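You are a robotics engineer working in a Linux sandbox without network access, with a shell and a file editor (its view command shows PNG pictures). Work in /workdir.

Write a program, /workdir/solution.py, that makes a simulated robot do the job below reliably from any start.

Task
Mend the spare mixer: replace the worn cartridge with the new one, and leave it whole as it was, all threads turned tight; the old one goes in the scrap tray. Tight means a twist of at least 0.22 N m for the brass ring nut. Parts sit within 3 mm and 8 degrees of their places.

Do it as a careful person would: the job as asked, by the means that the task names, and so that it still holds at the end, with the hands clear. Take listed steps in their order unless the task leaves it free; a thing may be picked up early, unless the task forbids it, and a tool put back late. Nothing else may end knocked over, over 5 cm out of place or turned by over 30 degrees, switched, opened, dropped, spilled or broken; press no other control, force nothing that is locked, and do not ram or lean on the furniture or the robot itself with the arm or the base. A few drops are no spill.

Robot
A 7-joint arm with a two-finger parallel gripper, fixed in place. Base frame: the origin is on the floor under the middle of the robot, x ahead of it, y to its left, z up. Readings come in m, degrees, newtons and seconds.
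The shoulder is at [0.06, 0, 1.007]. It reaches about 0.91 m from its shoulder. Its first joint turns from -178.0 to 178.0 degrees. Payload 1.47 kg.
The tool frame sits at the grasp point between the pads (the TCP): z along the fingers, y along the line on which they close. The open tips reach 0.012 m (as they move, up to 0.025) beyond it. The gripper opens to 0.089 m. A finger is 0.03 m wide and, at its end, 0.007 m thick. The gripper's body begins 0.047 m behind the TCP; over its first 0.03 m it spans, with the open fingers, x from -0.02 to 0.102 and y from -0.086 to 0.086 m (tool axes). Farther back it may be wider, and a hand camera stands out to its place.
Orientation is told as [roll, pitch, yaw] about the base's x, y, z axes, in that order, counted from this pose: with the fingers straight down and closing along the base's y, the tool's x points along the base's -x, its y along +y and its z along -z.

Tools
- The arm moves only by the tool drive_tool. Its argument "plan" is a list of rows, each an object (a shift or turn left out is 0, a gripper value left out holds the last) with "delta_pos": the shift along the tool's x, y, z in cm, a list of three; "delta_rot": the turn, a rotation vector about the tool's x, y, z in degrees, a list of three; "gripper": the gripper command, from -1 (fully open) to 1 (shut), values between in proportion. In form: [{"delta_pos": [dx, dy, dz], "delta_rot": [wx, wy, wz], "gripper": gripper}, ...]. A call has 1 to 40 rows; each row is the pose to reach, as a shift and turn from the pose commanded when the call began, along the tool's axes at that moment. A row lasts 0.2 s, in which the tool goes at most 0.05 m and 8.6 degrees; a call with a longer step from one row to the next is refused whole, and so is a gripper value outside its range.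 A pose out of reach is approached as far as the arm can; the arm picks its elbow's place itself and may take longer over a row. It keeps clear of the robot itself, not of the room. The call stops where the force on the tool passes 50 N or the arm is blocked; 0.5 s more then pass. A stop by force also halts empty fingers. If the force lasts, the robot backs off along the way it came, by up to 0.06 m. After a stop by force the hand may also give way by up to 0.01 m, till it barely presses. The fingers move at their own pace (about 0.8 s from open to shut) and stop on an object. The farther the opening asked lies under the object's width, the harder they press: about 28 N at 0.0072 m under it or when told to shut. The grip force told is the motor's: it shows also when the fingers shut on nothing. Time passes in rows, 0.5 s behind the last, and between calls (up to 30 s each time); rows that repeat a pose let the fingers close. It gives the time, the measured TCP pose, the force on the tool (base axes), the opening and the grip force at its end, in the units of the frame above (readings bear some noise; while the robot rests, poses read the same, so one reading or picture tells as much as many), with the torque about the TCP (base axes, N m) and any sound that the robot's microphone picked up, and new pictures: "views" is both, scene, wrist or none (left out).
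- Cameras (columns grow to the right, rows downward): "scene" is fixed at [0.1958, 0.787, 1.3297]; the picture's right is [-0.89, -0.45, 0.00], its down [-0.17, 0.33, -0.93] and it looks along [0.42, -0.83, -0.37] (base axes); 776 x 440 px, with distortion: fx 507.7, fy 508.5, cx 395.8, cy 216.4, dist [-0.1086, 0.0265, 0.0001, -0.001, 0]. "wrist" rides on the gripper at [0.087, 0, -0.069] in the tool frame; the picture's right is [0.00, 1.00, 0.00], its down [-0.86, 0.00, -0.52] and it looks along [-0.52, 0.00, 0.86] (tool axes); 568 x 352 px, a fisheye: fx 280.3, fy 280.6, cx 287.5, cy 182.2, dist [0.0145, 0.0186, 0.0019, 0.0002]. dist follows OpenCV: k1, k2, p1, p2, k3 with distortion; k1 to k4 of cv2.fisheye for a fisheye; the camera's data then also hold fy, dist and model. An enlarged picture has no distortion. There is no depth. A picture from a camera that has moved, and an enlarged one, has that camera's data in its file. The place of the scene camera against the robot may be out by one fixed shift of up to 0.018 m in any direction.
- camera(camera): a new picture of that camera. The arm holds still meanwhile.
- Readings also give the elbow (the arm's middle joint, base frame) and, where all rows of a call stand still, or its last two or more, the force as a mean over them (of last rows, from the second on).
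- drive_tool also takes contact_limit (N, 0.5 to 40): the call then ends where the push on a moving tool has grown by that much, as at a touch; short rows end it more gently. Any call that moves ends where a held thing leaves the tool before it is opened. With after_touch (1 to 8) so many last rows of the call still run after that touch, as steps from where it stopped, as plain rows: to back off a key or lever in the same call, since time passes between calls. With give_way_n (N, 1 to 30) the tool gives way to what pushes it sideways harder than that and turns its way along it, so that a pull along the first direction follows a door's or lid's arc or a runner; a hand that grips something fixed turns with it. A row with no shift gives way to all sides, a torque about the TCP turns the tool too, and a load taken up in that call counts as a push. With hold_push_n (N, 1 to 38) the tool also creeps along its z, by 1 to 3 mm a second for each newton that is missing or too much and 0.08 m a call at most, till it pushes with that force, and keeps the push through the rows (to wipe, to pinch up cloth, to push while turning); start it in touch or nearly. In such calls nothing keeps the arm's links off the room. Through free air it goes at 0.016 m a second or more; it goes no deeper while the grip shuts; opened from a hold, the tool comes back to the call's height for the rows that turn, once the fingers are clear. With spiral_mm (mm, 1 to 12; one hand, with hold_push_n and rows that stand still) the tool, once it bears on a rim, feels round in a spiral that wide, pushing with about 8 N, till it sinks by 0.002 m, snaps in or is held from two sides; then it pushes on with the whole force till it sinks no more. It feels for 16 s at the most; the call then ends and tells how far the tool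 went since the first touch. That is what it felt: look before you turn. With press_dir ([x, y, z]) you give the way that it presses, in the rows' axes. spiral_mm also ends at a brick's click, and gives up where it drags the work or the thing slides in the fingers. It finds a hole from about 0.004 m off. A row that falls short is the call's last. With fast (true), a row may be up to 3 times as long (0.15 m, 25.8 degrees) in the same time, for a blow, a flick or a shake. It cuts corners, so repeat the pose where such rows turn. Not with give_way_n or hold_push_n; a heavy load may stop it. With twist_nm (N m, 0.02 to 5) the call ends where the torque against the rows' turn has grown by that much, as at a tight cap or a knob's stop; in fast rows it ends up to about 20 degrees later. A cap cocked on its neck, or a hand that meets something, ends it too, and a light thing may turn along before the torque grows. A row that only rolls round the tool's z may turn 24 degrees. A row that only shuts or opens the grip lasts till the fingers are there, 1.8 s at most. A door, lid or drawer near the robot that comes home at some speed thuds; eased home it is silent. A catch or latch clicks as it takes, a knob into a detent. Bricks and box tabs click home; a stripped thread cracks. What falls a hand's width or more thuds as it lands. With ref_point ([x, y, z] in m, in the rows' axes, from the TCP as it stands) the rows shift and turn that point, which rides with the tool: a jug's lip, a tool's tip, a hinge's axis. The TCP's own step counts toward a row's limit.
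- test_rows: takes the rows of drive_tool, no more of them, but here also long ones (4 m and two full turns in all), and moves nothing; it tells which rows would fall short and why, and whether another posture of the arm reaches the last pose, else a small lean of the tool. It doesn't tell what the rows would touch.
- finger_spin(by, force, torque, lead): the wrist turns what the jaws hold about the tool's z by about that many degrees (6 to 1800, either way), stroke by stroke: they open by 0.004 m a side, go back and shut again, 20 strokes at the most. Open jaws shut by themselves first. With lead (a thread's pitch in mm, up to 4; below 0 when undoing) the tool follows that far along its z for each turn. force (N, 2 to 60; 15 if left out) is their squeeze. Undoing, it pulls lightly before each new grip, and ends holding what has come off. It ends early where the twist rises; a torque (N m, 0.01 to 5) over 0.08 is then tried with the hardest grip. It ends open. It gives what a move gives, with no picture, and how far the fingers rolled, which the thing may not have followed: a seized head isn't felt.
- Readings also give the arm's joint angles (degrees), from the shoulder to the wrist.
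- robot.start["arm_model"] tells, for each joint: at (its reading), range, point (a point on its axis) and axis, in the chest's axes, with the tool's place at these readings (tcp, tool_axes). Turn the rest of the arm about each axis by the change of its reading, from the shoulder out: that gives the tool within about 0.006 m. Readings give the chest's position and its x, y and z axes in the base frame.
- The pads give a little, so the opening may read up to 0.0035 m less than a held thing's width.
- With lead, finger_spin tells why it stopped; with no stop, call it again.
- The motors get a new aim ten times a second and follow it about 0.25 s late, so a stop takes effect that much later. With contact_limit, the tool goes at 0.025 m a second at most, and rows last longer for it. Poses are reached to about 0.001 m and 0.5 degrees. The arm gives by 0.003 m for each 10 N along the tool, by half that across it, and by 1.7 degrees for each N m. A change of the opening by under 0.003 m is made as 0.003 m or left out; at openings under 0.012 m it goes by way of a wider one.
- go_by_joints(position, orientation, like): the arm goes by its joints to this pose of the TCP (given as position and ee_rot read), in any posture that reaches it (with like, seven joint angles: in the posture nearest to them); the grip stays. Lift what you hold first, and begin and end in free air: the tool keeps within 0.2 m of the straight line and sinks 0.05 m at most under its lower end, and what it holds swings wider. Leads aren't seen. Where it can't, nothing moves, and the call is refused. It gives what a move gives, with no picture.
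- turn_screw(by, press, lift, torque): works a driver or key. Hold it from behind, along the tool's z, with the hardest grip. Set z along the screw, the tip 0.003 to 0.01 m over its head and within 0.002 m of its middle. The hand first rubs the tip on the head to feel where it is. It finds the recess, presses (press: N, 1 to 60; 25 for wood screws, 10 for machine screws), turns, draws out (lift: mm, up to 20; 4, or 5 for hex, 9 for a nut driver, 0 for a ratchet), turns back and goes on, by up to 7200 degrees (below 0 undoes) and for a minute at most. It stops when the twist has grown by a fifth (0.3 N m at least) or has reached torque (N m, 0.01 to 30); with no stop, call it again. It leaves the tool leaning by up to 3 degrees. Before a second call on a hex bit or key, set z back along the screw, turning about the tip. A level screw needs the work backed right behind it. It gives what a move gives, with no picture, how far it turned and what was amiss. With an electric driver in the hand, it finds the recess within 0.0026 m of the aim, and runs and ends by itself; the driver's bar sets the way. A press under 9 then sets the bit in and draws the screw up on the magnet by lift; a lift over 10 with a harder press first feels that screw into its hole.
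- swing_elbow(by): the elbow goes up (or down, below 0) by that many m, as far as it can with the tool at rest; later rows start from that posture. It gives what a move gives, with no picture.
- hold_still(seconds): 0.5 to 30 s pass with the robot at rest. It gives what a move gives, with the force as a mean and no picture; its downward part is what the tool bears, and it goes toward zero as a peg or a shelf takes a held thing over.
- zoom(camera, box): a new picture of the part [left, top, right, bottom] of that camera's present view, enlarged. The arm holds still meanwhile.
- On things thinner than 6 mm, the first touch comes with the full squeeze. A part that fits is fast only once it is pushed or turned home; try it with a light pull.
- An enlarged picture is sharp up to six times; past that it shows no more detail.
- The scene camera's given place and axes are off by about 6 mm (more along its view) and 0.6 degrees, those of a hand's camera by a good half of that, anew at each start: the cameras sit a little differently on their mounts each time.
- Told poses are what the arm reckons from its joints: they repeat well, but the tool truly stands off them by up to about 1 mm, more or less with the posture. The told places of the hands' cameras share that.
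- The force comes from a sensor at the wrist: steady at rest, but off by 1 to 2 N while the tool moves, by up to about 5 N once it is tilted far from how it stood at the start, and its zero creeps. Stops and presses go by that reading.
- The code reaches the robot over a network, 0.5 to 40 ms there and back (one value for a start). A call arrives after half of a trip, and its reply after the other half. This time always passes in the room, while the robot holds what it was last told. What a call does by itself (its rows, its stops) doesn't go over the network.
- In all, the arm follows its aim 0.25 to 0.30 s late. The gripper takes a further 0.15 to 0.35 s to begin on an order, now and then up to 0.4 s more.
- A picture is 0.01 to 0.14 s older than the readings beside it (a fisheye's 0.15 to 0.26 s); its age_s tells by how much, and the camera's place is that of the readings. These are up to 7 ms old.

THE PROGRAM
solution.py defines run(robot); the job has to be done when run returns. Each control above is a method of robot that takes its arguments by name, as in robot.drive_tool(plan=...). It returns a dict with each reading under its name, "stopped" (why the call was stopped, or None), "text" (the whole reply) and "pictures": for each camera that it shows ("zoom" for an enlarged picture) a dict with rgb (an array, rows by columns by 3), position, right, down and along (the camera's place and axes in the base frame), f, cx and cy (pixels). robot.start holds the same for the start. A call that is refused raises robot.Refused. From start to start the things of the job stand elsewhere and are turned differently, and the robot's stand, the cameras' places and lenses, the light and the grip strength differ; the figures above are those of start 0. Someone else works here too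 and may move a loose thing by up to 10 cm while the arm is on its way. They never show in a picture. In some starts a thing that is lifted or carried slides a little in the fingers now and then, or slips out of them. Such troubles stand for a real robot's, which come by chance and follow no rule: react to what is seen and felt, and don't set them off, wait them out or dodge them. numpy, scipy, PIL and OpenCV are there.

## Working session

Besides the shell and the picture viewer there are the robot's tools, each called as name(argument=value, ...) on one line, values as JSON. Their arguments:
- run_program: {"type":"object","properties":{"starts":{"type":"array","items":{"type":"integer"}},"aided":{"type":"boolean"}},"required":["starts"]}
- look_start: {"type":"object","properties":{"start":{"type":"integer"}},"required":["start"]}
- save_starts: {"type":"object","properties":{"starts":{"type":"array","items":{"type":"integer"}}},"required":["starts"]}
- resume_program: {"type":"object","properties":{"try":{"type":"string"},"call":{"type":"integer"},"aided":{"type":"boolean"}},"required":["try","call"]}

Start 0 reads:
clock: 0.0
position: [0.2864, 0.2611, 1.2723]
ee_rot: [0.0, 0.0, -0.1]
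force: [0.0, 0.0, 0.0]
torque: [0.0, 0.0, 0.0]
opening: 0.0889
grasp_force: 0.0
joint angles: [51.8, -11.8, -2.0, 76.9, -0.5, 114.9, -130.4]
elbow: [0.0559, -0.0079, 1.3049]
chest position: [0.0, 0.0, 1.0069]
chest axes: [[1.0, -0.0002, 0.0], [0.0002, 1.0, 0.0], [0.0, 0.0, 1.0]]
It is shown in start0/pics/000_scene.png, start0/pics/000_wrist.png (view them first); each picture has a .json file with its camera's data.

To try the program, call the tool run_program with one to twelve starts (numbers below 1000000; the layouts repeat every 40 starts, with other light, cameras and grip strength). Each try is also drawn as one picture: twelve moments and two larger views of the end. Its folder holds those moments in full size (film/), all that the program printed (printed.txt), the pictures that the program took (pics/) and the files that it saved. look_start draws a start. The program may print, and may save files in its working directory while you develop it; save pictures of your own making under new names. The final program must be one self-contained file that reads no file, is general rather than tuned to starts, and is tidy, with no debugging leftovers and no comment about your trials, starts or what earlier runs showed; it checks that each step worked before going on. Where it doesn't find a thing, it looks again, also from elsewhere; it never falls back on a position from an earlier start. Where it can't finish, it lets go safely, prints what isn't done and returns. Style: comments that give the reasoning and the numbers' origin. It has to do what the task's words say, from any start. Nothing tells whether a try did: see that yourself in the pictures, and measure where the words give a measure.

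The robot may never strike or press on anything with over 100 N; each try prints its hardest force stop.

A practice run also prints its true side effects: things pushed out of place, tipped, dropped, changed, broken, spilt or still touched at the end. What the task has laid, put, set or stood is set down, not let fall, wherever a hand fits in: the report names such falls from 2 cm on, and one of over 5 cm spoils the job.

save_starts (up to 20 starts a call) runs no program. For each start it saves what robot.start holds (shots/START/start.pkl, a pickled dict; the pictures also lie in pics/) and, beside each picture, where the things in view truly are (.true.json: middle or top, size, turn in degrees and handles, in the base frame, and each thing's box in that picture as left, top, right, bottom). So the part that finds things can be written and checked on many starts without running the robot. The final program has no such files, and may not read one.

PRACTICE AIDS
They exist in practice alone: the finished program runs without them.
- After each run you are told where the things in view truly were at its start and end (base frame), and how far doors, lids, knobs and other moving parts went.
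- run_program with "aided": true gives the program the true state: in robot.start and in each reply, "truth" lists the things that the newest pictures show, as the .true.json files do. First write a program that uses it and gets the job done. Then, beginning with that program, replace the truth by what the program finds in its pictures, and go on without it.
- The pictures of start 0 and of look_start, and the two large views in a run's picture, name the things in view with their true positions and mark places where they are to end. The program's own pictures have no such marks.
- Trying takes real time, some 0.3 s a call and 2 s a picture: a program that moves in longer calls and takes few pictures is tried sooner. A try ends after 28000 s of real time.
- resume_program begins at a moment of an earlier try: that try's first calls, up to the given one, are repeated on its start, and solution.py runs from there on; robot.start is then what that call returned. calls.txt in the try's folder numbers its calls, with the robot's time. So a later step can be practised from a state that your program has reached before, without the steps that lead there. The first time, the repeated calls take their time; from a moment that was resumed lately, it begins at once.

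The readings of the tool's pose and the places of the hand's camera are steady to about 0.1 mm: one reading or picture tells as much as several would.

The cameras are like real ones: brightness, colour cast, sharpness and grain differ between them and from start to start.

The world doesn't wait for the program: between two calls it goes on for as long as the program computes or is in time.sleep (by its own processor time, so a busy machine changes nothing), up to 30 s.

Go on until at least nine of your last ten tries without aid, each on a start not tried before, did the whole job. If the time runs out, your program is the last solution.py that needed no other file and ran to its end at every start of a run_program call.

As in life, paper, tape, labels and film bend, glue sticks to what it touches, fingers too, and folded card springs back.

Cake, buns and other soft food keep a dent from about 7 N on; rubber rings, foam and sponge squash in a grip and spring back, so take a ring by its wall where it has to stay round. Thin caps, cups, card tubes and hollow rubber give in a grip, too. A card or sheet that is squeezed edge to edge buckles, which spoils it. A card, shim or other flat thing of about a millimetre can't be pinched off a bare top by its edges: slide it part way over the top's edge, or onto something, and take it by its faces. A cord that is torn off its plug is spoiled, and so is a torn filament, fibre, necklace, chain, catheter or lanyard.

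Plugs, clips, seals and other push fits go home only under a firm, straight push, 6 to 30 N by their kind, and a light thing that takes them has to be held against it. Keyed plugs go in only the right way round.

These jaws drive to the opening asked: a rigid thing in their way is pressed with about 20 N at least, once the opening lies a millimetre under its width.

```bash
cd /workdir; ls -laR . | head -50; cat start0/pics/*.json; nproc; free -g; python3 -c "import cv2, scipy, numpy, sys; print(cv2.__version__, scipy.__version__, numpy.__version__, sys.version)"; pip list 2>/dev/null
```

```text
.:
total 16
drwxr-xr-x  4 agent agent 4096 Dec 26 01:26 .
drwxr-xr-x 22 root  root  4096 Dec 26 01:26 ..
drwxr-xr-x  2 agent agent 4096 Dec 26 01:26 pics
drwxr-xr-x  3 agent agent 4096 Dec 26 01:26 start0

./pics:
total 8
drwxr-xr-x 2 agent agent 4096 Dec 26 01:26 .
drwxr-xr-x 4 agent agent 4096 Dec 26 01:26 ..

./start0:
total 12
drwxr-xr-x 3 agent agent 4096 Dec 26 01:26 .
drwxr-xr-x 4 agent agent 4096 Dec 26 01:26 ..
drwxr-xr-x 2 agent agent 4096 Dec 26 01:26 pics

./start0/pics:
total 800
drwxr-xr-x 2 agent agent   4096 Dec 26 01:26 .
drwxr-xr-x 3 agent agent   4096 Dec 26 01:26 ..
-rw-r--r-- 1 agent agent    276 Jan  1  1970 000_scene.json
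-rw-r--r-- 1 agent agent 504721 Jan  1  1970 000_scene.png
-rw-r--r-- 1 agent agent    268 Jan  1  1970 000_wrist.json
-rw-r--r-- 1 agent agent 293062 Jan  1  1970 000_wrist.png
{"position": [0.1958, 0.787, 1.3297], "right": [-0.8914, -0.4531, 0.0], "down": [-0.1673, 0.3291, -0.9294], "along": [0.4211, -0.8285, -0.3691], "f": 507.7, "cx": 395.8, "cy": 216.4, "fy": 508.5, "dist": [-0.1086, 0.0265, 0.0001, -0.001, 0], "model": "radial", "age_s": 0.088}{"position": [0.1987, 0.2609, 1.342], "right": [0.0011, 1.0, -0.001], "down": [0.8554, -0.0006, 0.518], "along": [0.518, -0.0014, -0.8554], "f": 280.3, "cx": 287.5, "cy": 182.2, "fy": 280.6, "dist": [0.0145, 0.0186, 0.0019, 0.0002], "model": "fisheye", "age_s": 0.207}2
               total        used        free      shared  buff/cache   available
Mem:               3           0           3           0           0           3
Swap:              0           0           0
4.12.0 1.16.1 2.3.5 3.13.15 (main, Aug  5 2026, 12:25:43) [GCC 15.3.0]
```

View /workdir/start0/pics/000_scene.png

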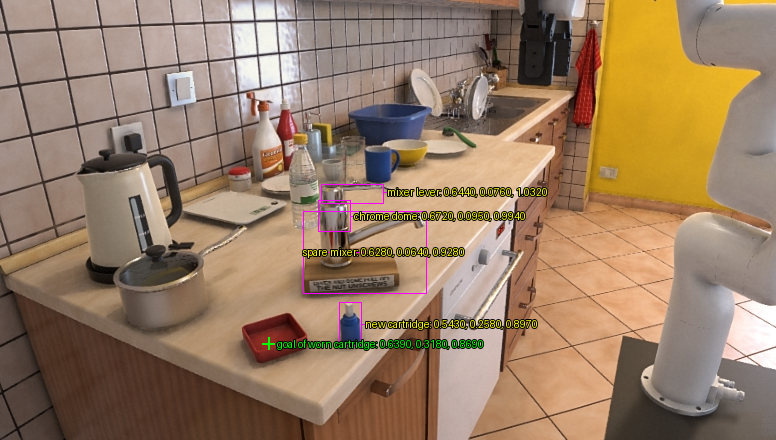

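View /workdir/start0/pics/000_wrist.png

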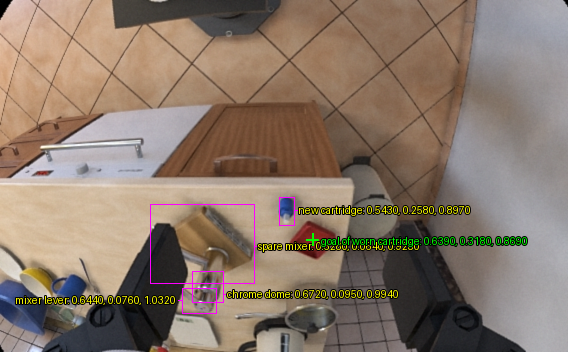

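save_starts(starts=[0,1,2,3,4,5,6,7,8,9,10,11,12,13,14,15,16,17,18,19])

```text
shots/0: start.pkl, pics/000_scene.true.json, pics/000_wrist.true.json
shots/1: start.pkl, pics/000_scene.true.json, pics/000_wrist.true.json
shots/2: start.pkl, pics/000_scene.true.json, pics/000_wrist.true.json
shots/3: start.pkl, pics/000_scene.true.json, pics/000_wrist.true.json
shots/4: start.pkl, pics/000_scene.true.json, pics/000_wrist.true.json
shots/5: start.pkl, pics/000_scene.true.json, pics/000_wrist.true.json
shots/6: start.pkl, pics/000_scene.true.json, pics/000_wrist.true.json
shots/7: start.pkl, pics/000_scene.true.json, pics/000_wrist.true.json
shots/8: start.pkl, pics/000_scene.true.json, pics/000_wrist.true.json
shots/9: start.pkl, pics/000_scene.true.json, pics/000_wrist.true.json
shots/10: start.pkl, pics/000_scene.true.json, pics/000_wrist.true.json
shots/11: start.pkl, pics/000_scene.true.json, pics/000_wrist.true.json
shots/12: start.pkl, pics/000_scene.true.json, pics/000_wrist.true.json
shots/13: start.pkl, pics/000_scene.true.json, pics/000_wrist.true.json
shots/14: start.pkl, pics/000_scene.true.json, pics/000_wrist.true.json
shots/15: start.pkl, pics/000_scene.true.json, pics/000_wrist.true.json
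shots/16: start.pkl, pics/000_scene.true.json, pics/000_wrist.true.json
shots/17: start.pkl, pics/000_scene.true.json, pics/000_wrist.true.json
shots/18: start.pkl, pics/000_scene.true.json, pics/000_wrist.true.json
shots/19: start.pkl, pics/000_scene.true.json, pics/000_wrist.true.json
```

look_start(start=1)

```text
clock: 0.0
position: [0.3712, 0.2763, 1.2024]
ee_rot: [0.0, 0.0, -0.1]
force: [0.0, 0.0, 0.0]
torque: [0.0, 0.0, 0.0]
opening: 0.0887
grasp_force: 0.1
joint angles: [41.3, -6.2, 0.2, 84.5, 0.0, 101.7, -138.4]
elbow: [0.0752, 0.014, 1.3041]
chest position: [-0.0001, 0.0, 1.007]
chest axes: [[1.0, -0.0002, 0.0], [0.0002, 1.0, 0.0], [0.0, 0.0, 1.0]]
pictures: runs/002_start1/pics/000_scene.png, runs/002_start1/pics/000_wrist.png
```

```bash
cd /workdir; cat shots/0/pics/*.true.json; ls shots/0/pics runs/*; python3 -c "
import pickle
d=pickle.load(open('shots/0/start.pkl','rb'))
for k,v in d.items():
    if k!='pictures': print(k, v)
for k,v in d['pictures'].items():
    print(k, {a:(b if a!='rgb' else b.shape) for a,b in v.items()})
"
```

```text
{"time_s": 0.0, "things": [{"name": "spare mixer", "centre": [0.628, 0.064, 0.928], "size": [0.228, 0.12, 0.126], "yaw": -145.0, "tilt": 0, "foot_top_z": [0.865, 0.991], "box": [303, 211, 426, 293]}, {"name": "new cartridge", "centre": [0.543, 0.258, 0.897], "size": [0.03, 0.033, 0.064], "yaw": 66.0, "tilt": 0, "foot_top_z": [0.865, 0.929], "box": [339, 302, 361, 345]}, {"name": "chrome dome", "centre": [0.672, 0.095, 0.994], "size": [0.053, 0.053, 0.047], "yaw": -145.0, "tilt": 0, "foot_top_z": [0.97, 1.017], "box": [318, 200, 350, 231]}, {"name": "mixer lever", "centre": [0.644, 0.076, 1.032], "size": [0.109, 0.042, 0.026], "yaw": -145.0, "tilt": 0, "foot_top_z": [1.019, 1.045], "box": [321, 184, 383, 203]}, {"name":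 "mixer scrap", "top": [0.639, 0.318, 0.869], "size": [0.074, 0.074], "yaw": -32.0}]}{"time_s": 0.0, "things": [{"name": "spare mixer", "centre": [0.628, 0.064, 0.928], "size": [0.228, 0.12, 0.126], "yaw": -145.0, "tilt": 0, "foot_top_z": [0.865, 0.991], "box": [150, 204, 254, 283]}, {"name": "new cartridge", "centre": [0.543, 0.258, 0.897], "size": [0.03, 0.033, 0.064], "yaw": 66.0, "tilt": 0, "foot_top_z": [0.865, 0.929], "box": [279, 197, 294, 225]}, {"name": "chrome dome", "centre": [0.672, 0.095, 0.994], "size": [0.053, 0.053, 0.047], "yaw": -145.0, "tilt": 0, "foot_top_z": [0.97, 1.017], "box": [192, 271, 223, 302]}, {"name": "mixer lever", "centre": [0.644, 0.076, 1.032], "size": [0.109, 0.042, 0.026], "yaw": -145.0, "tilt": 0, "foot_top_z": [1.019, 1.045], "box": [182, 288, 216, 313]}, {"name": "mixer scrap", "top": [0.639, 0.318, 0.869], "size": [0.074, 0.074], "yaw": -32.0}]}runs/002_start1:
pics

shots/0/pics:
000_scene.json
000_scene.png
000_scene.true.json
000_wrist.json
000_wrist.png
000_wrist.true.json
stopped None
text clock: 0.0
position: [0.2864, 0.2611, 1.2723]
ee_rot: [0.0, 0.0, -0.1]
force: [0.0, 0.0, 0.0]
torque: [0.0, 0.0, 0.0]
opening: 0.0889
grasp_force: 0.0
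joint angles: [51.8, -11.8, -2.0, 76.9, -0.5, 114.9, -130.4]
elbow: [0.0559, -0.0079, 1.3049]
chest position: [0.0, 0.0, 1.0069]
chest axes: [[1.0, -0.0002, 0.0], [0.0002, 1.0, 0.0], [0.0, 0.0, 1.0]]
clock 0.0
position [0.2864, 0.2611, 1.2723]
ee_rot [0.0, 0.0, -0.1]
force [0.0, 0.0, 0.0]
torque [0.0, 0.0, 0.0]
opening 0.0889
grasp_force 0.0
joint angles [51.8, -11.8, -2.0, 76.9, -0.5, 114.9, -130.4]
elbow [0.0559, -0.0079, 1.3049]
chest position [0.0, 0.0, 1.0069]
chest axes [[1.0, -0.0002, 0.0], [0.0002, 1.0, 0.0], [0.0, 0.0, 1.0]]
arm_model {'at': [51.76, -11.79, -2.05, 76.87, -0.49, 114.91, -130.4], 'range': [[-175.0, 175.0], [-116.0, 118.0], [-175.0, 175.0], [-3.0, 181.0], [-175.0, 175.0], [-95.0, 178.0], [-175.0, 175.0]], 'point': [[0.06, 0.0, 0.0], [0.06, 0.0, 0.0], [0.0229, -0.047, 0.2868], [0.0562, -0.0078, 0.2975], [0.237, 0.2033, 0.5121], [0.237, 0.2033, 0.5121], [0.2863, 0.2611, 0.4151]], 'axis': [[0.0, 0.0, 1.0], [-0.7854, 0.6189, 0.0], [-0.1265, -0.1605, 0.9789], [-0.7633, 0.646, 0.0073], [0.5883, 0.6903, 0.4212], [-0.761, 0.6488, -0.0004], [0.0003, -0.0003, -1.0]], 'slides': [False, False, False, False, False, False, False], 'tcp': [0.2864, 0.2611, 0.2653], 'tool_axes': [[-1.0, 0.0008, -0.0003], [0.0008, 1.0, -0.0003], [0.0003, -0.0003, -1.0]]}
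scene {'position': array([0.1958, 0.787 , 1.3297]), 'right': array([-0.8914, -0.4531,  0.    ]), 'down': array([-0.1673,  0.3291, -0.9294]), 'along': array([ 0.4211, -0.8285, -0.3691]), 'f': 507.7, 'cx': 395.8, 'cy': 216.4, 'fy': 508.5, 'dist': array([-1.086e-01,  2.650e-02,  1.000e-04, -1.000e-03,  0.000e+00]), 'model': 'radial', 'age_s': 0.088, 'rgb': (440, 776, 3)}
wrist {'position': array([0.1987, 0.2609, 1.342 ]), 'right': array([ 0.0011,  1.    , -0.001 ]), 'down': array([ 8.554e-01, -6.000e-04,  5.180e-01]), 'along': array([ 0.518 , -0.0014, -0.8554]), 'f': 280.3, 'cx': 287.5, 'cy': 182.2, 'fy': 280.6, 'dist': array([0.0145, 0.0186, 0.0019, 0.0002]), 'model': 'fisheye', 'age_s': 0.207, 'rgb': (352, 568, 3)}
```

View /workdir/runs/002_start1/pics/000_scene.png

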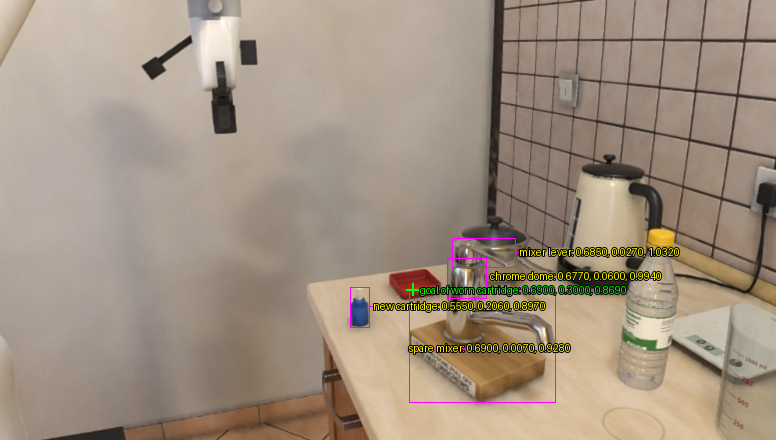

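save_starts(starts=[20,21,22,23,24,25,26,27,28,29,30,31,32,33,34,35,36,37,38,39])

```text
shots/20: start.pkl, pics/000_scene.true.json, pics/000_wrist.true.json
shots/21: start.pkl, pics/000_scene.true.json, pics/000_wrist.true.json
shots/22: start.pkl, pics/000_scene.true.json, pics/000_wrist.true.json
shots/23: start.pkl, pics/000_scene.true.json, pics/000_wrist.true.json
shots/24: start.pkl, pics/000_scene.true.json, pics/000_wrist.true.json
shots/25: start.pkl, pics/000_scene.true.json, pics/000_wrist.true.json
shots/26: start.pkl, pics/000_scene.true.json, pics/000_wrist.true.json
shots/27: start.pkl, pics/000_scene.true.json, pics/000_wrist.true.json
shots/28: start.pkl, pics/000_scene.true.json, pics/000_wrist.true.json
shots/29: start.pkl, pics/000_scene.true.json, pics/000_wrist.true.json
shots/30: start.pkl, pics/000_scene.true.json, pics/000_wrist.true.json
shots/31: start.pkl, pics/000_scene.true.json, pics/000_wrist.true.json
shots/32: start.pkl, pics/000_scene.true.json, pics/000_wrist.true.json
shots/33: start.pkl, pics/000_scene.true.json, pics/000_wrist.true.json
shots/34: start.pkl, pics/000_scene.true.json, pics/000_wrist.true.json
shots/35: start.pkl, pics/000_scene.true.json, pics/000_wrist.true.json
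shots/36: start.pkl, pics/000_scene.true.json, pics/000_wrist.true.json
shots/37: start.pkl, pics/000_scene.true.json, pics/000_wrist.true.json
shots/38: start.pkl, pics/000_scene.true.json, pics/000_wrist.true.json
shots/39: start.pkl, pics/000_scene.true.json, pics/000_wrist.true.json
```

```bash
cd /workdir; mkdir -p tmp; cat > tmp/mont.py <<'E'
import pickle, json, numpy as np, cv2
for s in range(40):
    d=pickle.load(open(f'shots/{s}/start.pkl','rb'))
    T={}
    for c in ['scene','wrist']:
        for t in json.load(open(f'shots/{s}/pics/000_{c}.true.json'))['things']:
            T[t['name']]=t
    print(s, d['position'], d['ee_rot'], 'cam',d['pictures']['scene']['position'], d['chest position'])
    for k,t in T.items():
        print('    ',k, t.get('centre',t.get('top')), t['size'], t['yaw'], t.get('foot_top_z'))
for g in range(4):
  for c,(w,h) in dict(scene=(582,330),wrist=(568,352)).items():
    ims=[]
    for s in range(g*12,min(40,g*12+12)):
        d=pickle.load(open(f'shots/{s}/start.pkl','rb'))
        im=cv2.resize(d['pictures'][c]['rgb'][:,:,::-1].copy(),(w,h),interpolation=cv2.INTER_AREA)
        cv2.putText(im,str(s),(5,25),0,0.9,(0,0,255),2)
        ims.append(im)
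    while len(ims)<12: ims.append(ims[0]*0)
    cv2.imwrite(f'tmp/m_{c}{g}.jpg',np.vstack([np.hstack(ims[i*3:i*3+3]) for i in range(4)]))
E
python3 tmp/mont.py > tmp/truths.txt; head -60 tmp/truths.txt
```

```text
0 [0.2864, 0.2611, 1.2723] [0.0, 0.0, -0.1] cam [0.1958 0.787  1.3297] [0.0, 0.0, 1.0069]
     spare mixer [0.628, 0.064, 0.928] [0.228, 0.12, 0.126] -145.0 [0.865, 0.991]
     new cartridge [0.543, 0.258, 0.897] [0.03, 0.033, 0.064] 66.0 [0.865, 0.929]
     chrome dome [0.672, 0.095, 0.994] [0.053, 0.053, 0.047] -145.0 [0.97, 1.017]
     mixer lever [0.644, 0.076, 1.032] [0.109, 0.042, 0.026] -145.0 [1.019, 1.045]
     mixer scrap [0.639, 0.318, 0.869] [0.074, 0.074] -32.0 None
1 [0.3712, 0.2763, 1.2024] [0.0, 0.0, -0.1] cam [ 0.3456 -0.5884  1.308 ] [-0.0001, 0.0, 1.007]
     spare mixer [0.69, 0.007, 0.928] [0.228, 0.12, 0.126] -77.0 [0.865, 0.991]
     new cartridge [0.555, 0.206, 0.897] [0.03, 0.033, 0.064] -58.0 [0.865, 0.929]
     chrome dome [0.677, 0.06, 0.994] [0.053, 0.053, 0.047] -77.0 [0.97, 1.017]
     mixer lever [0.685, 0.027, 1.032] [0.109, 0.042, 0.026] -77.0 [1.019, 1.045]
     mixer scrap [0.69, 0.3, 0.869] [0.074, 0.074] -90.0 None
2 [0.3871, 0.2917, 1.2004] [0.0, 0.1, 0.0] cam [ 1.0797 -0.3363  1.3137] [0.0, 0.0, 1.0071]
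     spare mixer [0.574, -0.037, 0.928] [0.228, 0.12, 0.126] -85.0 [0.865, 0.991]
     new cartridge [0.677, 0.15, 0.897] [0.03, 0.033, 0.064] -176.0 [0.865, 0.929]
     chrome dome [0.569, 0.017, 0.994] [0.053, 0.053, 0.047] -85.0 [0.97, 1.017]
     mixer lever [0.572, -0.017, 1.032] [0.109, 0.042, 0.026] -85.0 [1.019, 1.045]
     mixer scrap [0.64, 0.25, 0.869] [0.074, 0.074] -90.0 None
     scrap tray [0.64, 0.25, 0.876] [0.08, 0.08, 0.022] -90.0 [0.865, 0.887]
3 [0.3024, 0.1059, 1.2746] [-0.1, 0.0, -0.1] cam [ 0.6539 -0.7705  1.2624] [0.0002, -0.0001, 1.0071]
     spare mixer [0.57, -0.161, 0.928] [0.228, 0.12, 0.126] -122.0 [0.865, 0.991]
     new cartridge [0.499, 0.023, 0.897] [0.03, 0.033, 0.064] 68.0 [0.865, 0.929]
     chrome dome [0.599, -0.115, 0.994] [0.053, 0.053, 0.047] -122.0 [0.97, 1.017]
     mixer lever [0.581, -0.143, 1.032] [0.109, 0.042, 0.026] -122.0 [1.019, 1.045]
     mixer scrap [0.456, 0.141, 0.869] [0.074, 0.074] 168.0 None
     scrap tray [0.456, 0.141, 0.876] [0.08, 0.08, 0.022] 168.0 [0.865, 0.887]
4 [0.3122, 0.0727, 1.3018] [0.0, -0.1, 0.0] cam [ 0.4086 -0.7824  1.2262] [0.0, 0.0, 1.007]
     spare mixer [0.65, -0.16, 0.928] [0.228, 0.12, 0.126] -82.0 [0.865, 0.991]
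     new cartridge [0.558, 0.136, 0.897] [0.03, 0.033, 0.064] -158.0 [0.865, 0.929]
     chrome dome [0.642, -0.107, 0.994] [0.053, 0.053, 0.047] -82.0 [0.97, 1.017]
     mixer lever [0.647, -0.14, 1.032] [0.109, 0.042, 0.026] -82.0 [1.019, 1.045]
     mixer scrap [0.64, 0.15, 0.869] [0.074, 0.074] -90.0 None
5 [0.2973, 0.3302, 1.2096] [-0.1, 0.0, 0.0] cam [-0.0054 -0.4934  1.356 ] [-0.0002, -0.0001, 1.0071]
     spare mixer [0.599, -0.043, 0.928] [0.228, 0.12, 0.126] -77.0 [0.865, 0.991]
     new cartridge [0.454, 0.172, 0.897] [0.03, 0.033, 0.064] 88.0 [0.865, 0.929]
     chrome dome [0.587, 0.01, 0.994] [0.053, 0.053, 0.047] -77.0 [0.97, 1.017]
     mixer lever [0.595, -0.023, 1.032] [0.109, 0.042, 0.026] -77.0 [1.019, 1.045]
     mixer scrap [0.617, 0.163, 0.869] [0.074, 0.074] 29.0 None
6 [0.4293, -0.0771, 1.2237] [-0.1, 0.0, 0.0] cam [ 0.8313 -0.5386  1.3779] [-0.0, 0.0002, 1.0071]
     spare mixer [0.533, -0.094, 0.928] [0.228, 0.12, 0.126] -110.0 [0.865, 0.991]
     new cartridge [0.425, 0.118, 0.897] [0.03, 0.033, 0.064] 162.0 [0.865, 0.929]
     chrome dome [0.551, -0.043, 0.994] [0.053, 0.053, 0.047] -110.0 [0.97, 1.017]
     mixer lever [0.54, -0.074, 1.032] [0.109, 0.042, 0.026] -110.0 [1.019, 1.045]
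     mixer scrap [0.48, 0.245, 0.869] [0.074, 0.074] 38.0 None
     water bottle cap [0.73, -0.14, 1.075] [0.032, 0.032, 0.013] -90.0 [1.068, 1.081]
     water bottle [0.73, -0.14, 0.971] [0.064, 0.064, 0.213] -90.0 [0.865, 1.078]
7 [0.3003, 0.1122, 1.277] [0.1, -0.1, 0.1] cam [-0.0674 -0.9042  1.2635] [0.0001, -0.0, 1.0069]
     spare mixer [0.528, -0.051, 0.928] [0.228, 0.12, 0.126] -62.0 [0.865, 0.991]
     new cartridge [0.473, 0.286, 0.897] [0.03, 0.033, 0.064] -123.0 [0.865, 0.929]
     chrome dome [0.503, -0.003, 0.994] [0.053, 0.053, 0.047] -62.0 [0.97, 1.017]
     mixer lever [0.518, -0.032, 1.032] [0.109, 0.042, 0.026] -62.0 [1.019, 1.045]
     mixer scrap [0.521, 0.179, 0.869] [0.074, 0.074] 31.0 None
8 [0.3026, -0.1051, 1.3007] [0.0, 0.0, 0.0] cam [ 0.0596 -0.5622  1.2165] [-0.0001, -0.0001, 1.0071]
     spare mixer [0.613, -0.053, 0.928] [0.228, 0.12, 0.126] -77.0 [0.865, 0.991]
     new cartridge [0.509, 0.136, 0.897] [0.03, 0.033, 0.064] -88.0 [0.865, 0.929]
     chrome dome [0.601, 0.0, 0.994] [0.053, 0.053, 0.047] -77.0 [0.97, 1.017]
     mixer lever [0.608, -0.033, 1.032] [0.109, 0.042, 0.026] -77.0 [1.019, 1.045]
     mixer scrap [0.606, 0.257, 0.869] [0.074, 0.074] 104.0 None
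9 [0.3483, -0.1321, 1.2782] [0.1, -0.2, 0.0] cam [ 0.8329 -1.0289  1.2862] [0.0, 0.0, 1.0069]
     spare mixer [0.593, -0.105, 0.928] [0.228, 0.12, 0.126] -116.0 [0.865, 0.991]
```

View /workdir/tmp/m_scene0.jpg

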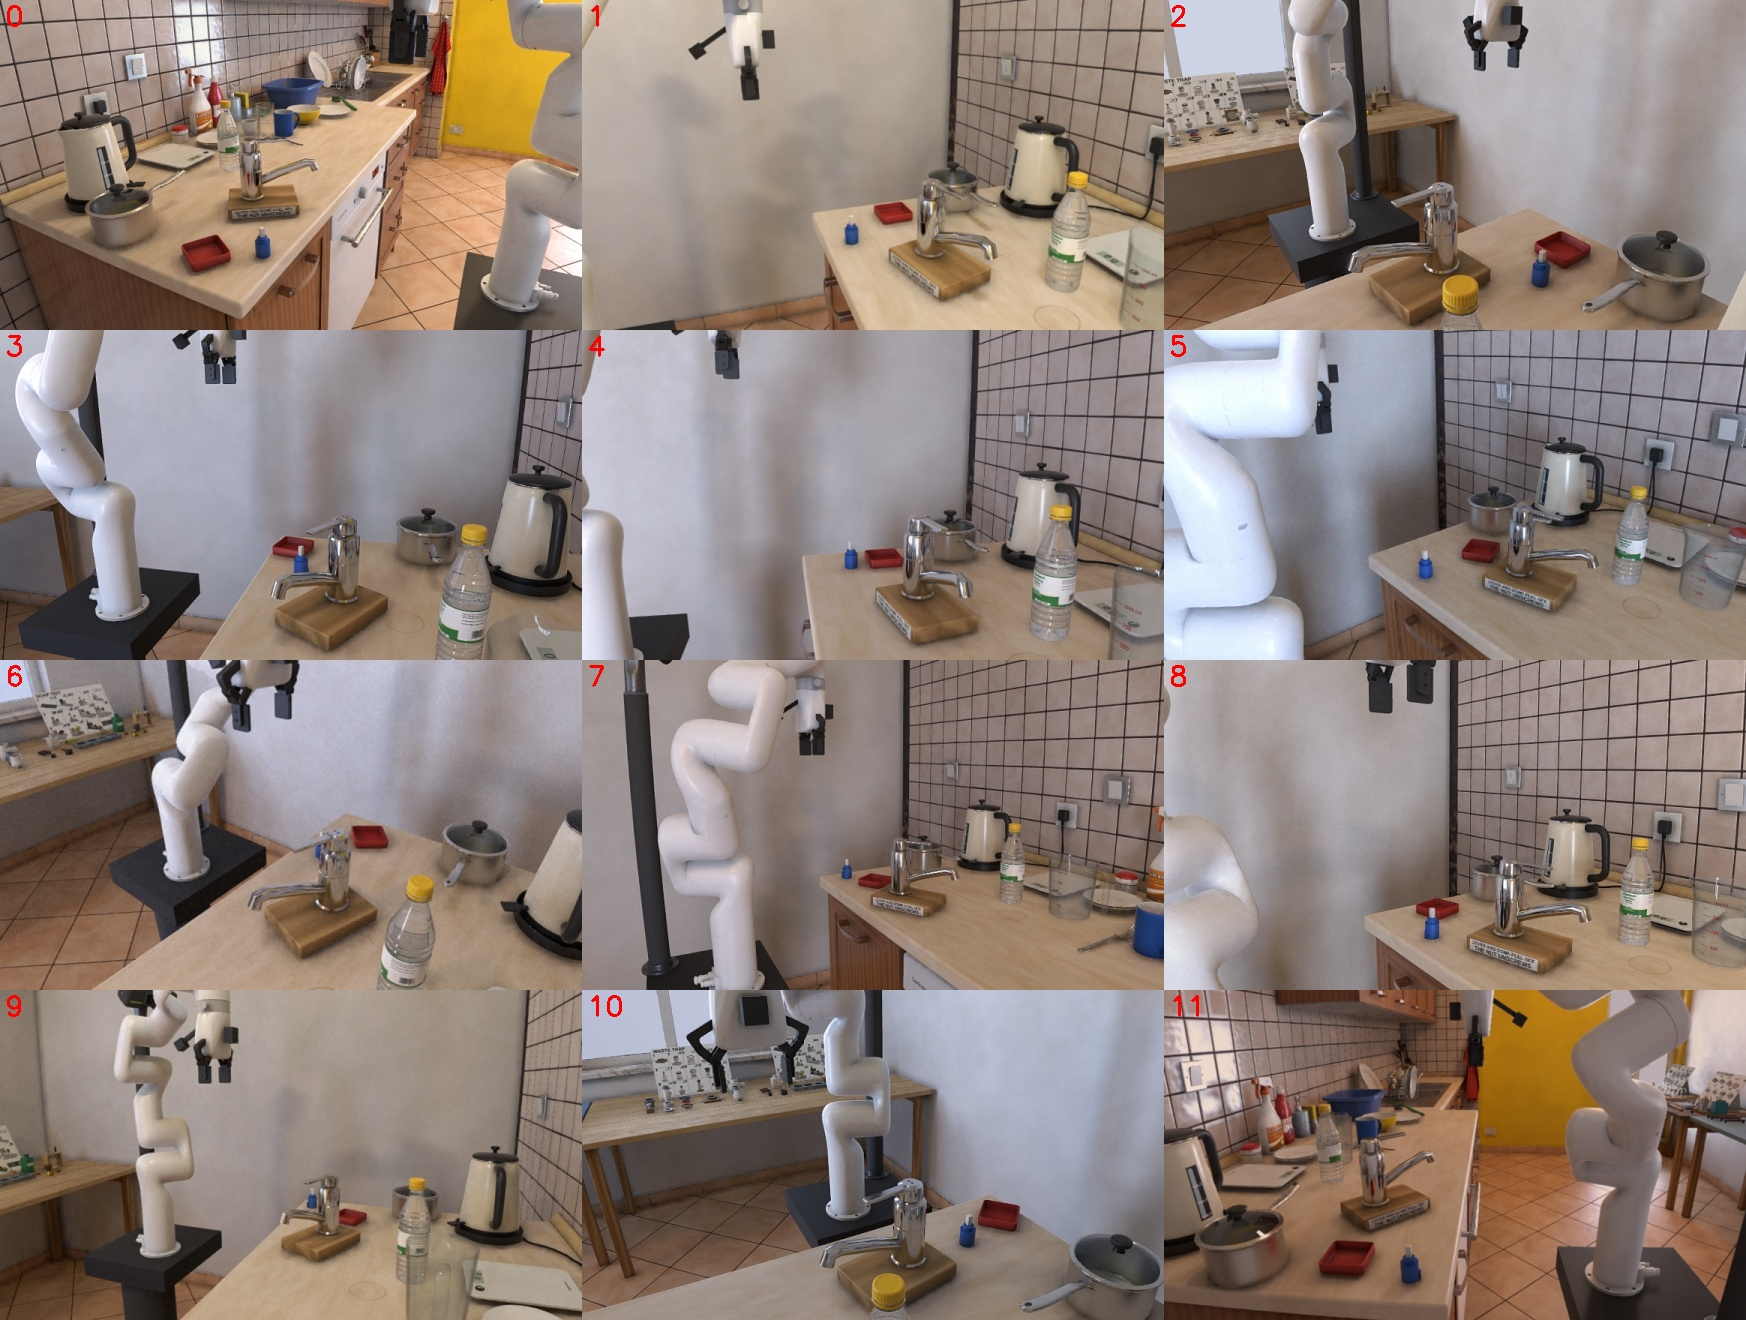

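View /workdir/tmp/m_wrist0.jpg

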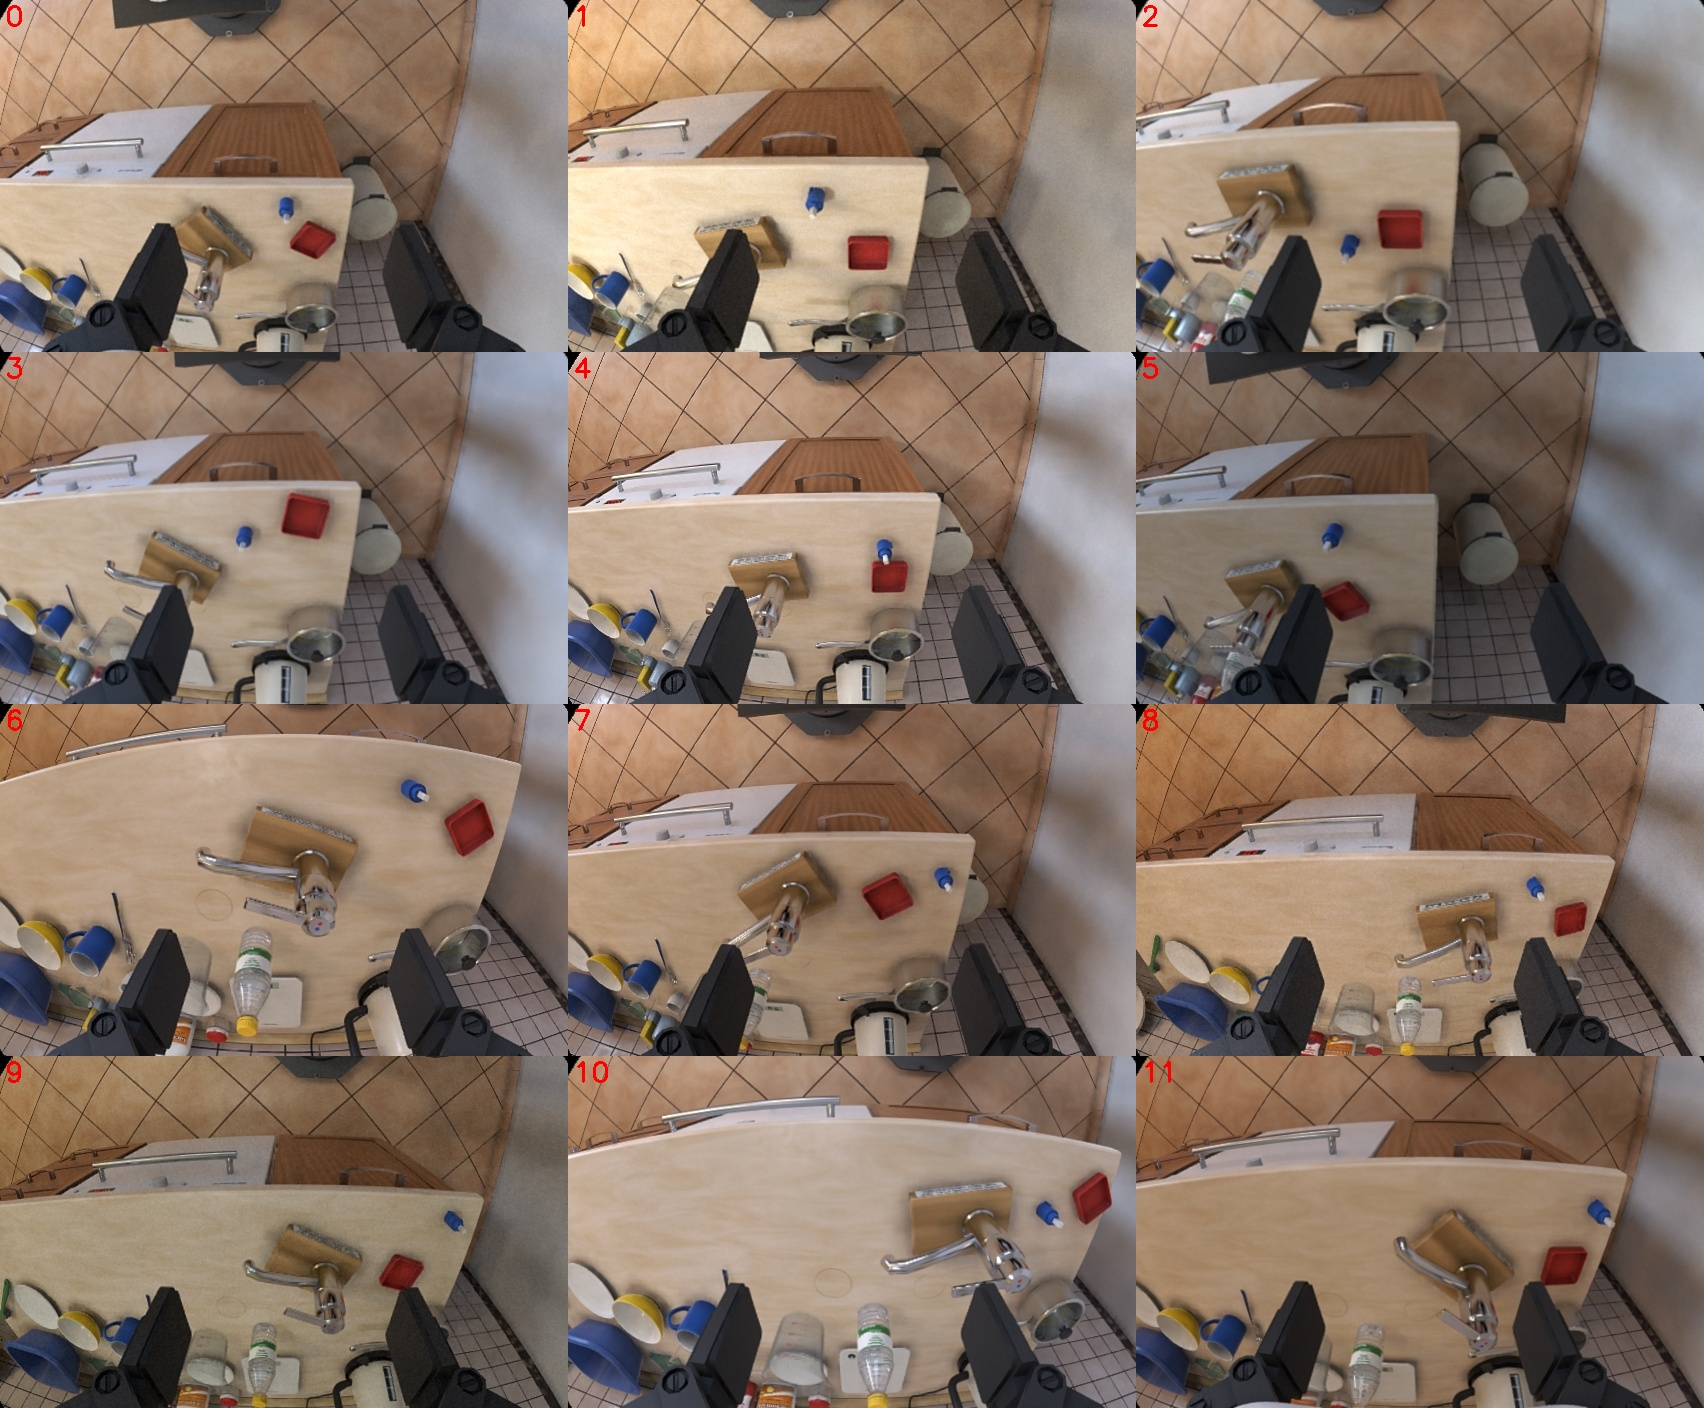

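```bash
cd /workdir; cat > tmp/tr.py <<'E'
import pickle, json, numpy as np
def truth(s):
    T={}
    for c in ['scene','wrist']:
        for t in json.load(open(f'/workdir/shots/{s}/pics/000_{c}.true.json'))['things']:
            T[t['name']]=t
    return T
if __name__=='__main__':
  for s in range(40):
    d=pickle.load(open(f'shots/{s}/start.pkl','rb'))
    T=truth(s)
    g=lambda n:(T[n].get('centre',T[n].get('top')),T[n]['yaw']) if n in T else None
    print(s,np.round(d['position'],2),'dome',g('chrome dome'),'new',g('new cartridge'),'tray',g('mixer scrap'),[k for k in T if k not in('chrome dome','new cartridge','mixer scrap','spare mixer','mixer lever','scrap tray')], T['spare mixer']['size']==[0.228,0.12,0.126])
E
python3 tmp/tr.py
```

```text
0 [0.29 0.26 1.27] dome ([0.672, 0.095, 0.994], -145.0) new ([0.543, 0.258, 0.897], 66.0) tray ([0.639, 0.318, 0.869], -32.0) [] True
1 [0.37 0.28 1.2 ] dome ([0.677, 0.06, 0.994], -77.0) new ([0.555, 0.206, 0.897], -58.0) tray ([0.69, 0.3, 0.869], -90.0) [] True
2 [0.39 0.29 1.2 ] dome ([0.569, 0.017, 0.994], -85.0) new ([0.677, 0.15, 0.897], -176.0) tray ([0.64, 0.25, 0.869], -90.0) [] True
3 [0.3  0.11 1.27] dome ([0.599, -0.115, 0.994], -122.0) new ([0.499, 0.023, 0.897], 68.0) tray ([0.456, 0.141, 0.869], 168.0) [] True
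4 [0.31 0.07 1.3 ] dome ([0.642, -0.107, 0.994], -82.0) new ([0.558, 0.136, 0.897], -158.0) tray ([0.64, 0.15, 0.869], -90.0) [] True
5 [0.3  0.33 1.21] dome ([0.587, 0.01, 0.994], -77.0) new ([0.454, 0.172, 0.897], 88.0) tray ([0.617, 0.163, 0.869], 29.0) [] True
6 [ 0.43 -0.08  1.22] dome ([0.551, -0.043, 0.994], -110.0) new ([0.425, 0.118, 0.897], 162.0) tray ([0.48, 0.245, 0.869], 38.0) ['water bottle cap', 'water bottle'] True
7 [0.3  0.11 1.28] dome ([0.503, -0.003, 0.994], -62.0) new ([0.473, 0.286, 0.897], -123.0) tray ([0.521, 0.179, 0.869], 31.0) [] True
8 [ 0.3  -0.11  1.3 ] dome ([0.601, 0.0, 0.994], -77.0) new ([0.509, 0.136, 0.897], -88.0) tray ([0.606, 0.257, 0.869], 104.0) [] True
9 [ 0.35 -0.13  1.28] dome ([0.616, -0.057, 0.994], -116.0) new ([0.497, 0.214, 0.897], -61.0) tray ([0.637, 0.125, 0.869], 71.0) [] True
10 [ 0.38 -0.27  1.21] dome ([0.503, -0.076, 0.994], -81.0) new ([0.483, 0.071, 0.897], -94.0) tray ([0.45, 0.185, 0.869], -50.0) ['water bottle cap', 'water bottle'] True
11 [ 0.37 -0.13  1.2 ] dome ([0.593, -0.041, 0.994], -135.0) new ([0.468, 0.187, 0.897], -91.0) tray ([0.59, 0.15, 0.869], -90.0) ['water bottle cap'] True
12 [ 0.32 -0.02  1.27] dome ([0.684, 0.052, 0.994], -121.0) new ([0.546, 0.188, 0.897], -13.0) tray ([0.715, 0.213, 0.869], 75.0) [] True
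13 [ 0.3  -0.11  1.28] dome ([0.566, 0.029, 0.994], -92.0) new ([0.456, 0.122, 0.897], -174.0) tray ([0.474, 0.225, 0.869], -138.0) [] True
14 [0.4  0.31 1.17] dome ([0.689, -0.048, 0.994], -139.0) new ([0.556, 0.133, 0.897], 141.0) tray ([0.579, 0.28, 0.869], -142.0) [] True
15 [0.31 0.06 1.29] dome ([0.626, 0.091, 0.994], -118.0) new ([0.512, 0.234, 0.897], -148.0) tray ([0.64, 0.25, 0.869], -90.0) [] True
16 [0.3  0.12 1.27] dome ([0.632, -0.089, 0.994], -67.0) new ([0.548, 0.068, 0.897], -115.0) tray ([0.532, 0.217, 0.869], -121.0) [] True
17 [0.32 0.22 1.28] dome ([0.62, -0.035, 0.994], -120.0) new ([0.517, 0.176, 0.897], 84.0) tray ([0.605, 0.185, 0.869], 100.0) [] True
18 [0.38 0.1  1.2 ] dome ([0.68, -0.137, 0.994], -115.0) new ([0.593, 0.109, 0.897], -33.0) tray ([0.701, 0.053, 0.869], 135.0) [] True
19 [ 0.34 -0.13  1.29] dome ([0.542, -0.02, 0.994], -78.0) new ([0.614, 0.165, 0.897], -6.0) tray ([0.59, 0.25, 0.869], -90.0) [] True
20 [ 0.38 -0.09  1.22] dome ([0.673, -0.114, 0.994], -74.0) new ([0.707, 0.006, 0.897], -51.0) tray ([0.553, 0.149, 0.869], 105.0) [] True
21 [0.21 0.24 1.28] dome ([0.644, 0.021, 0.994], -112.0) new ([0.737, 0.175, 0.897], 157.0) tray ([0.646, 0.257, 0.869], -179.0) [] True
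22 [0.39 0.06 1.24] dome ([0.606, 0.017, 0.994], -74.0) new ([0.629, 0.22, 0.897], -149.0) tray ([0.479, 0.2, 0.869], -168.0) [] True
23 [ 0.36 -0.21  1.24] dome ([0.537, 0.022, 0.994], -80.0) new ([0.494, 0.141, 0.897], -57.0) tray ([0.585, 0.159, 0.869], -172.0) [] True
24 [0.3  0.32 1.22] dome ([0.595, -0.029, 0.994], -74.0) new ([0.593, 0.088, 0.897], -55.0) tray ([0.604, 0.282, 0.869], 136.0) [] True
25 [ 0.32 -0.22  1.25] dome ([0.546, -0.037, 0.994], -111.0) new ([0.567, 0.151, 0.897], -137.0) tray ([0.471, 0.204, 0.869], -4.0) [] True
26 [0.4  0.24 1.25] dome ([0.624, -0.106, 0.994], -124.0) new ([0.508, 0.179, 0.897], -62.0) tray ([0.633, 0.1, 0.869], 126.0) [] True
27 [ 0.36 -0.03  1.19] dome ([0.501, 0.344, 0.994], -29.0) new ([0.37, 0.407, 0.897], -104.0) tray ([0.412, 0.504, 0.869], -9.0) [] True
28 [0.38 0.1  1.26] dome ([0.575, 0.013, 0.994], -87.0) new ([0.661, 0.154, 0.897], 160.0) tray ([0.524, 0.201, 0.869], 124.0) [] True
29 [0.29 0.12 1.27] dome ([0.612, 0.001, 0.994], -76.0) new ([0.509, 0.205, 0.897], -76.0) tray ([0.598, 0.237, 0.869], 25.0) [] True
30 [0.3  0.12 1.29] dome ([0.498, -0.112, 0.994], -73.0) new ([0.439, 0.076, 0.897], 38.0) tray ([0.561, 0.071, 0.869], -129.0) [] True
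31 [ 0.26 -0.19  1.3 ] dome ([0.596, -0.152, 0.994], -129.0) new ([0.488, 0.007, 0.897], 49.0) tray ([0.595, 0.023, 0.869], -49.0) [] True
32 [0.41 0.23 1.22] dome ([0.545, 0.105, 0.994], -85.0) new ([0.709, 0.08, 0.897], -101.0) tray ([0.627, 0.273, 0.869], -104.0) [] True
33 [0.46 0.04 1.2 ] dome ([0.689, -0.071, 0.994], -87.0) new ([0.489, 0.081, 0.897], -4.0) tray ([0.598, 0.222, 0.869], 25.0) [] True
34 [ 0.4  -0.08  1.2 ] dome ([0.624, -0.111, 0.994], -103.0) new ([0.514, 0.111, 0.897], -77.0) tray ([0.661, 0.066, 0.869], 61.0) [] True
35 [0.34 0.19 1.25] dome ([0.677, -0.098, 0.994], -101.0) new ([0.589, 0.206, 0.897], -150.0) tray ([0.688, 0.099, 0.869], -109.0) [] True
36 [ 0.46 -0.04  1.19] dome ([0.623, 0.065, 0.994], -77.0) new ([0.512, 0.054, 0.897], -177.0) tray ([0.64, 0.25, 0.869], -90.0) ['water bottle cap'] True
37 [ 0.29 -0.26  1.27] dome ([0.591, -0.017, 0.994], -89.0) new ([0.578, 0.149, 0.897], -171.0) tray ([0.509, 0.271, 0.869], 60.0) [] True
38 [0.31 0.1  1.21] dome ([0.618, 0.016, 0.994], -89.0) new ([0.529, 0.141, 0.897], 175.0) tray ([0.628, 0.176, 0.869], 162.0) [] True
39 [0.33 0.33 1.21] dome ([0.655, 0.06, 0.994], -103.0) new ([0.594, 0.23, 0.897], 63.0) tray ([0.692, 0.207, 0.869], 112.0) [] True
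```

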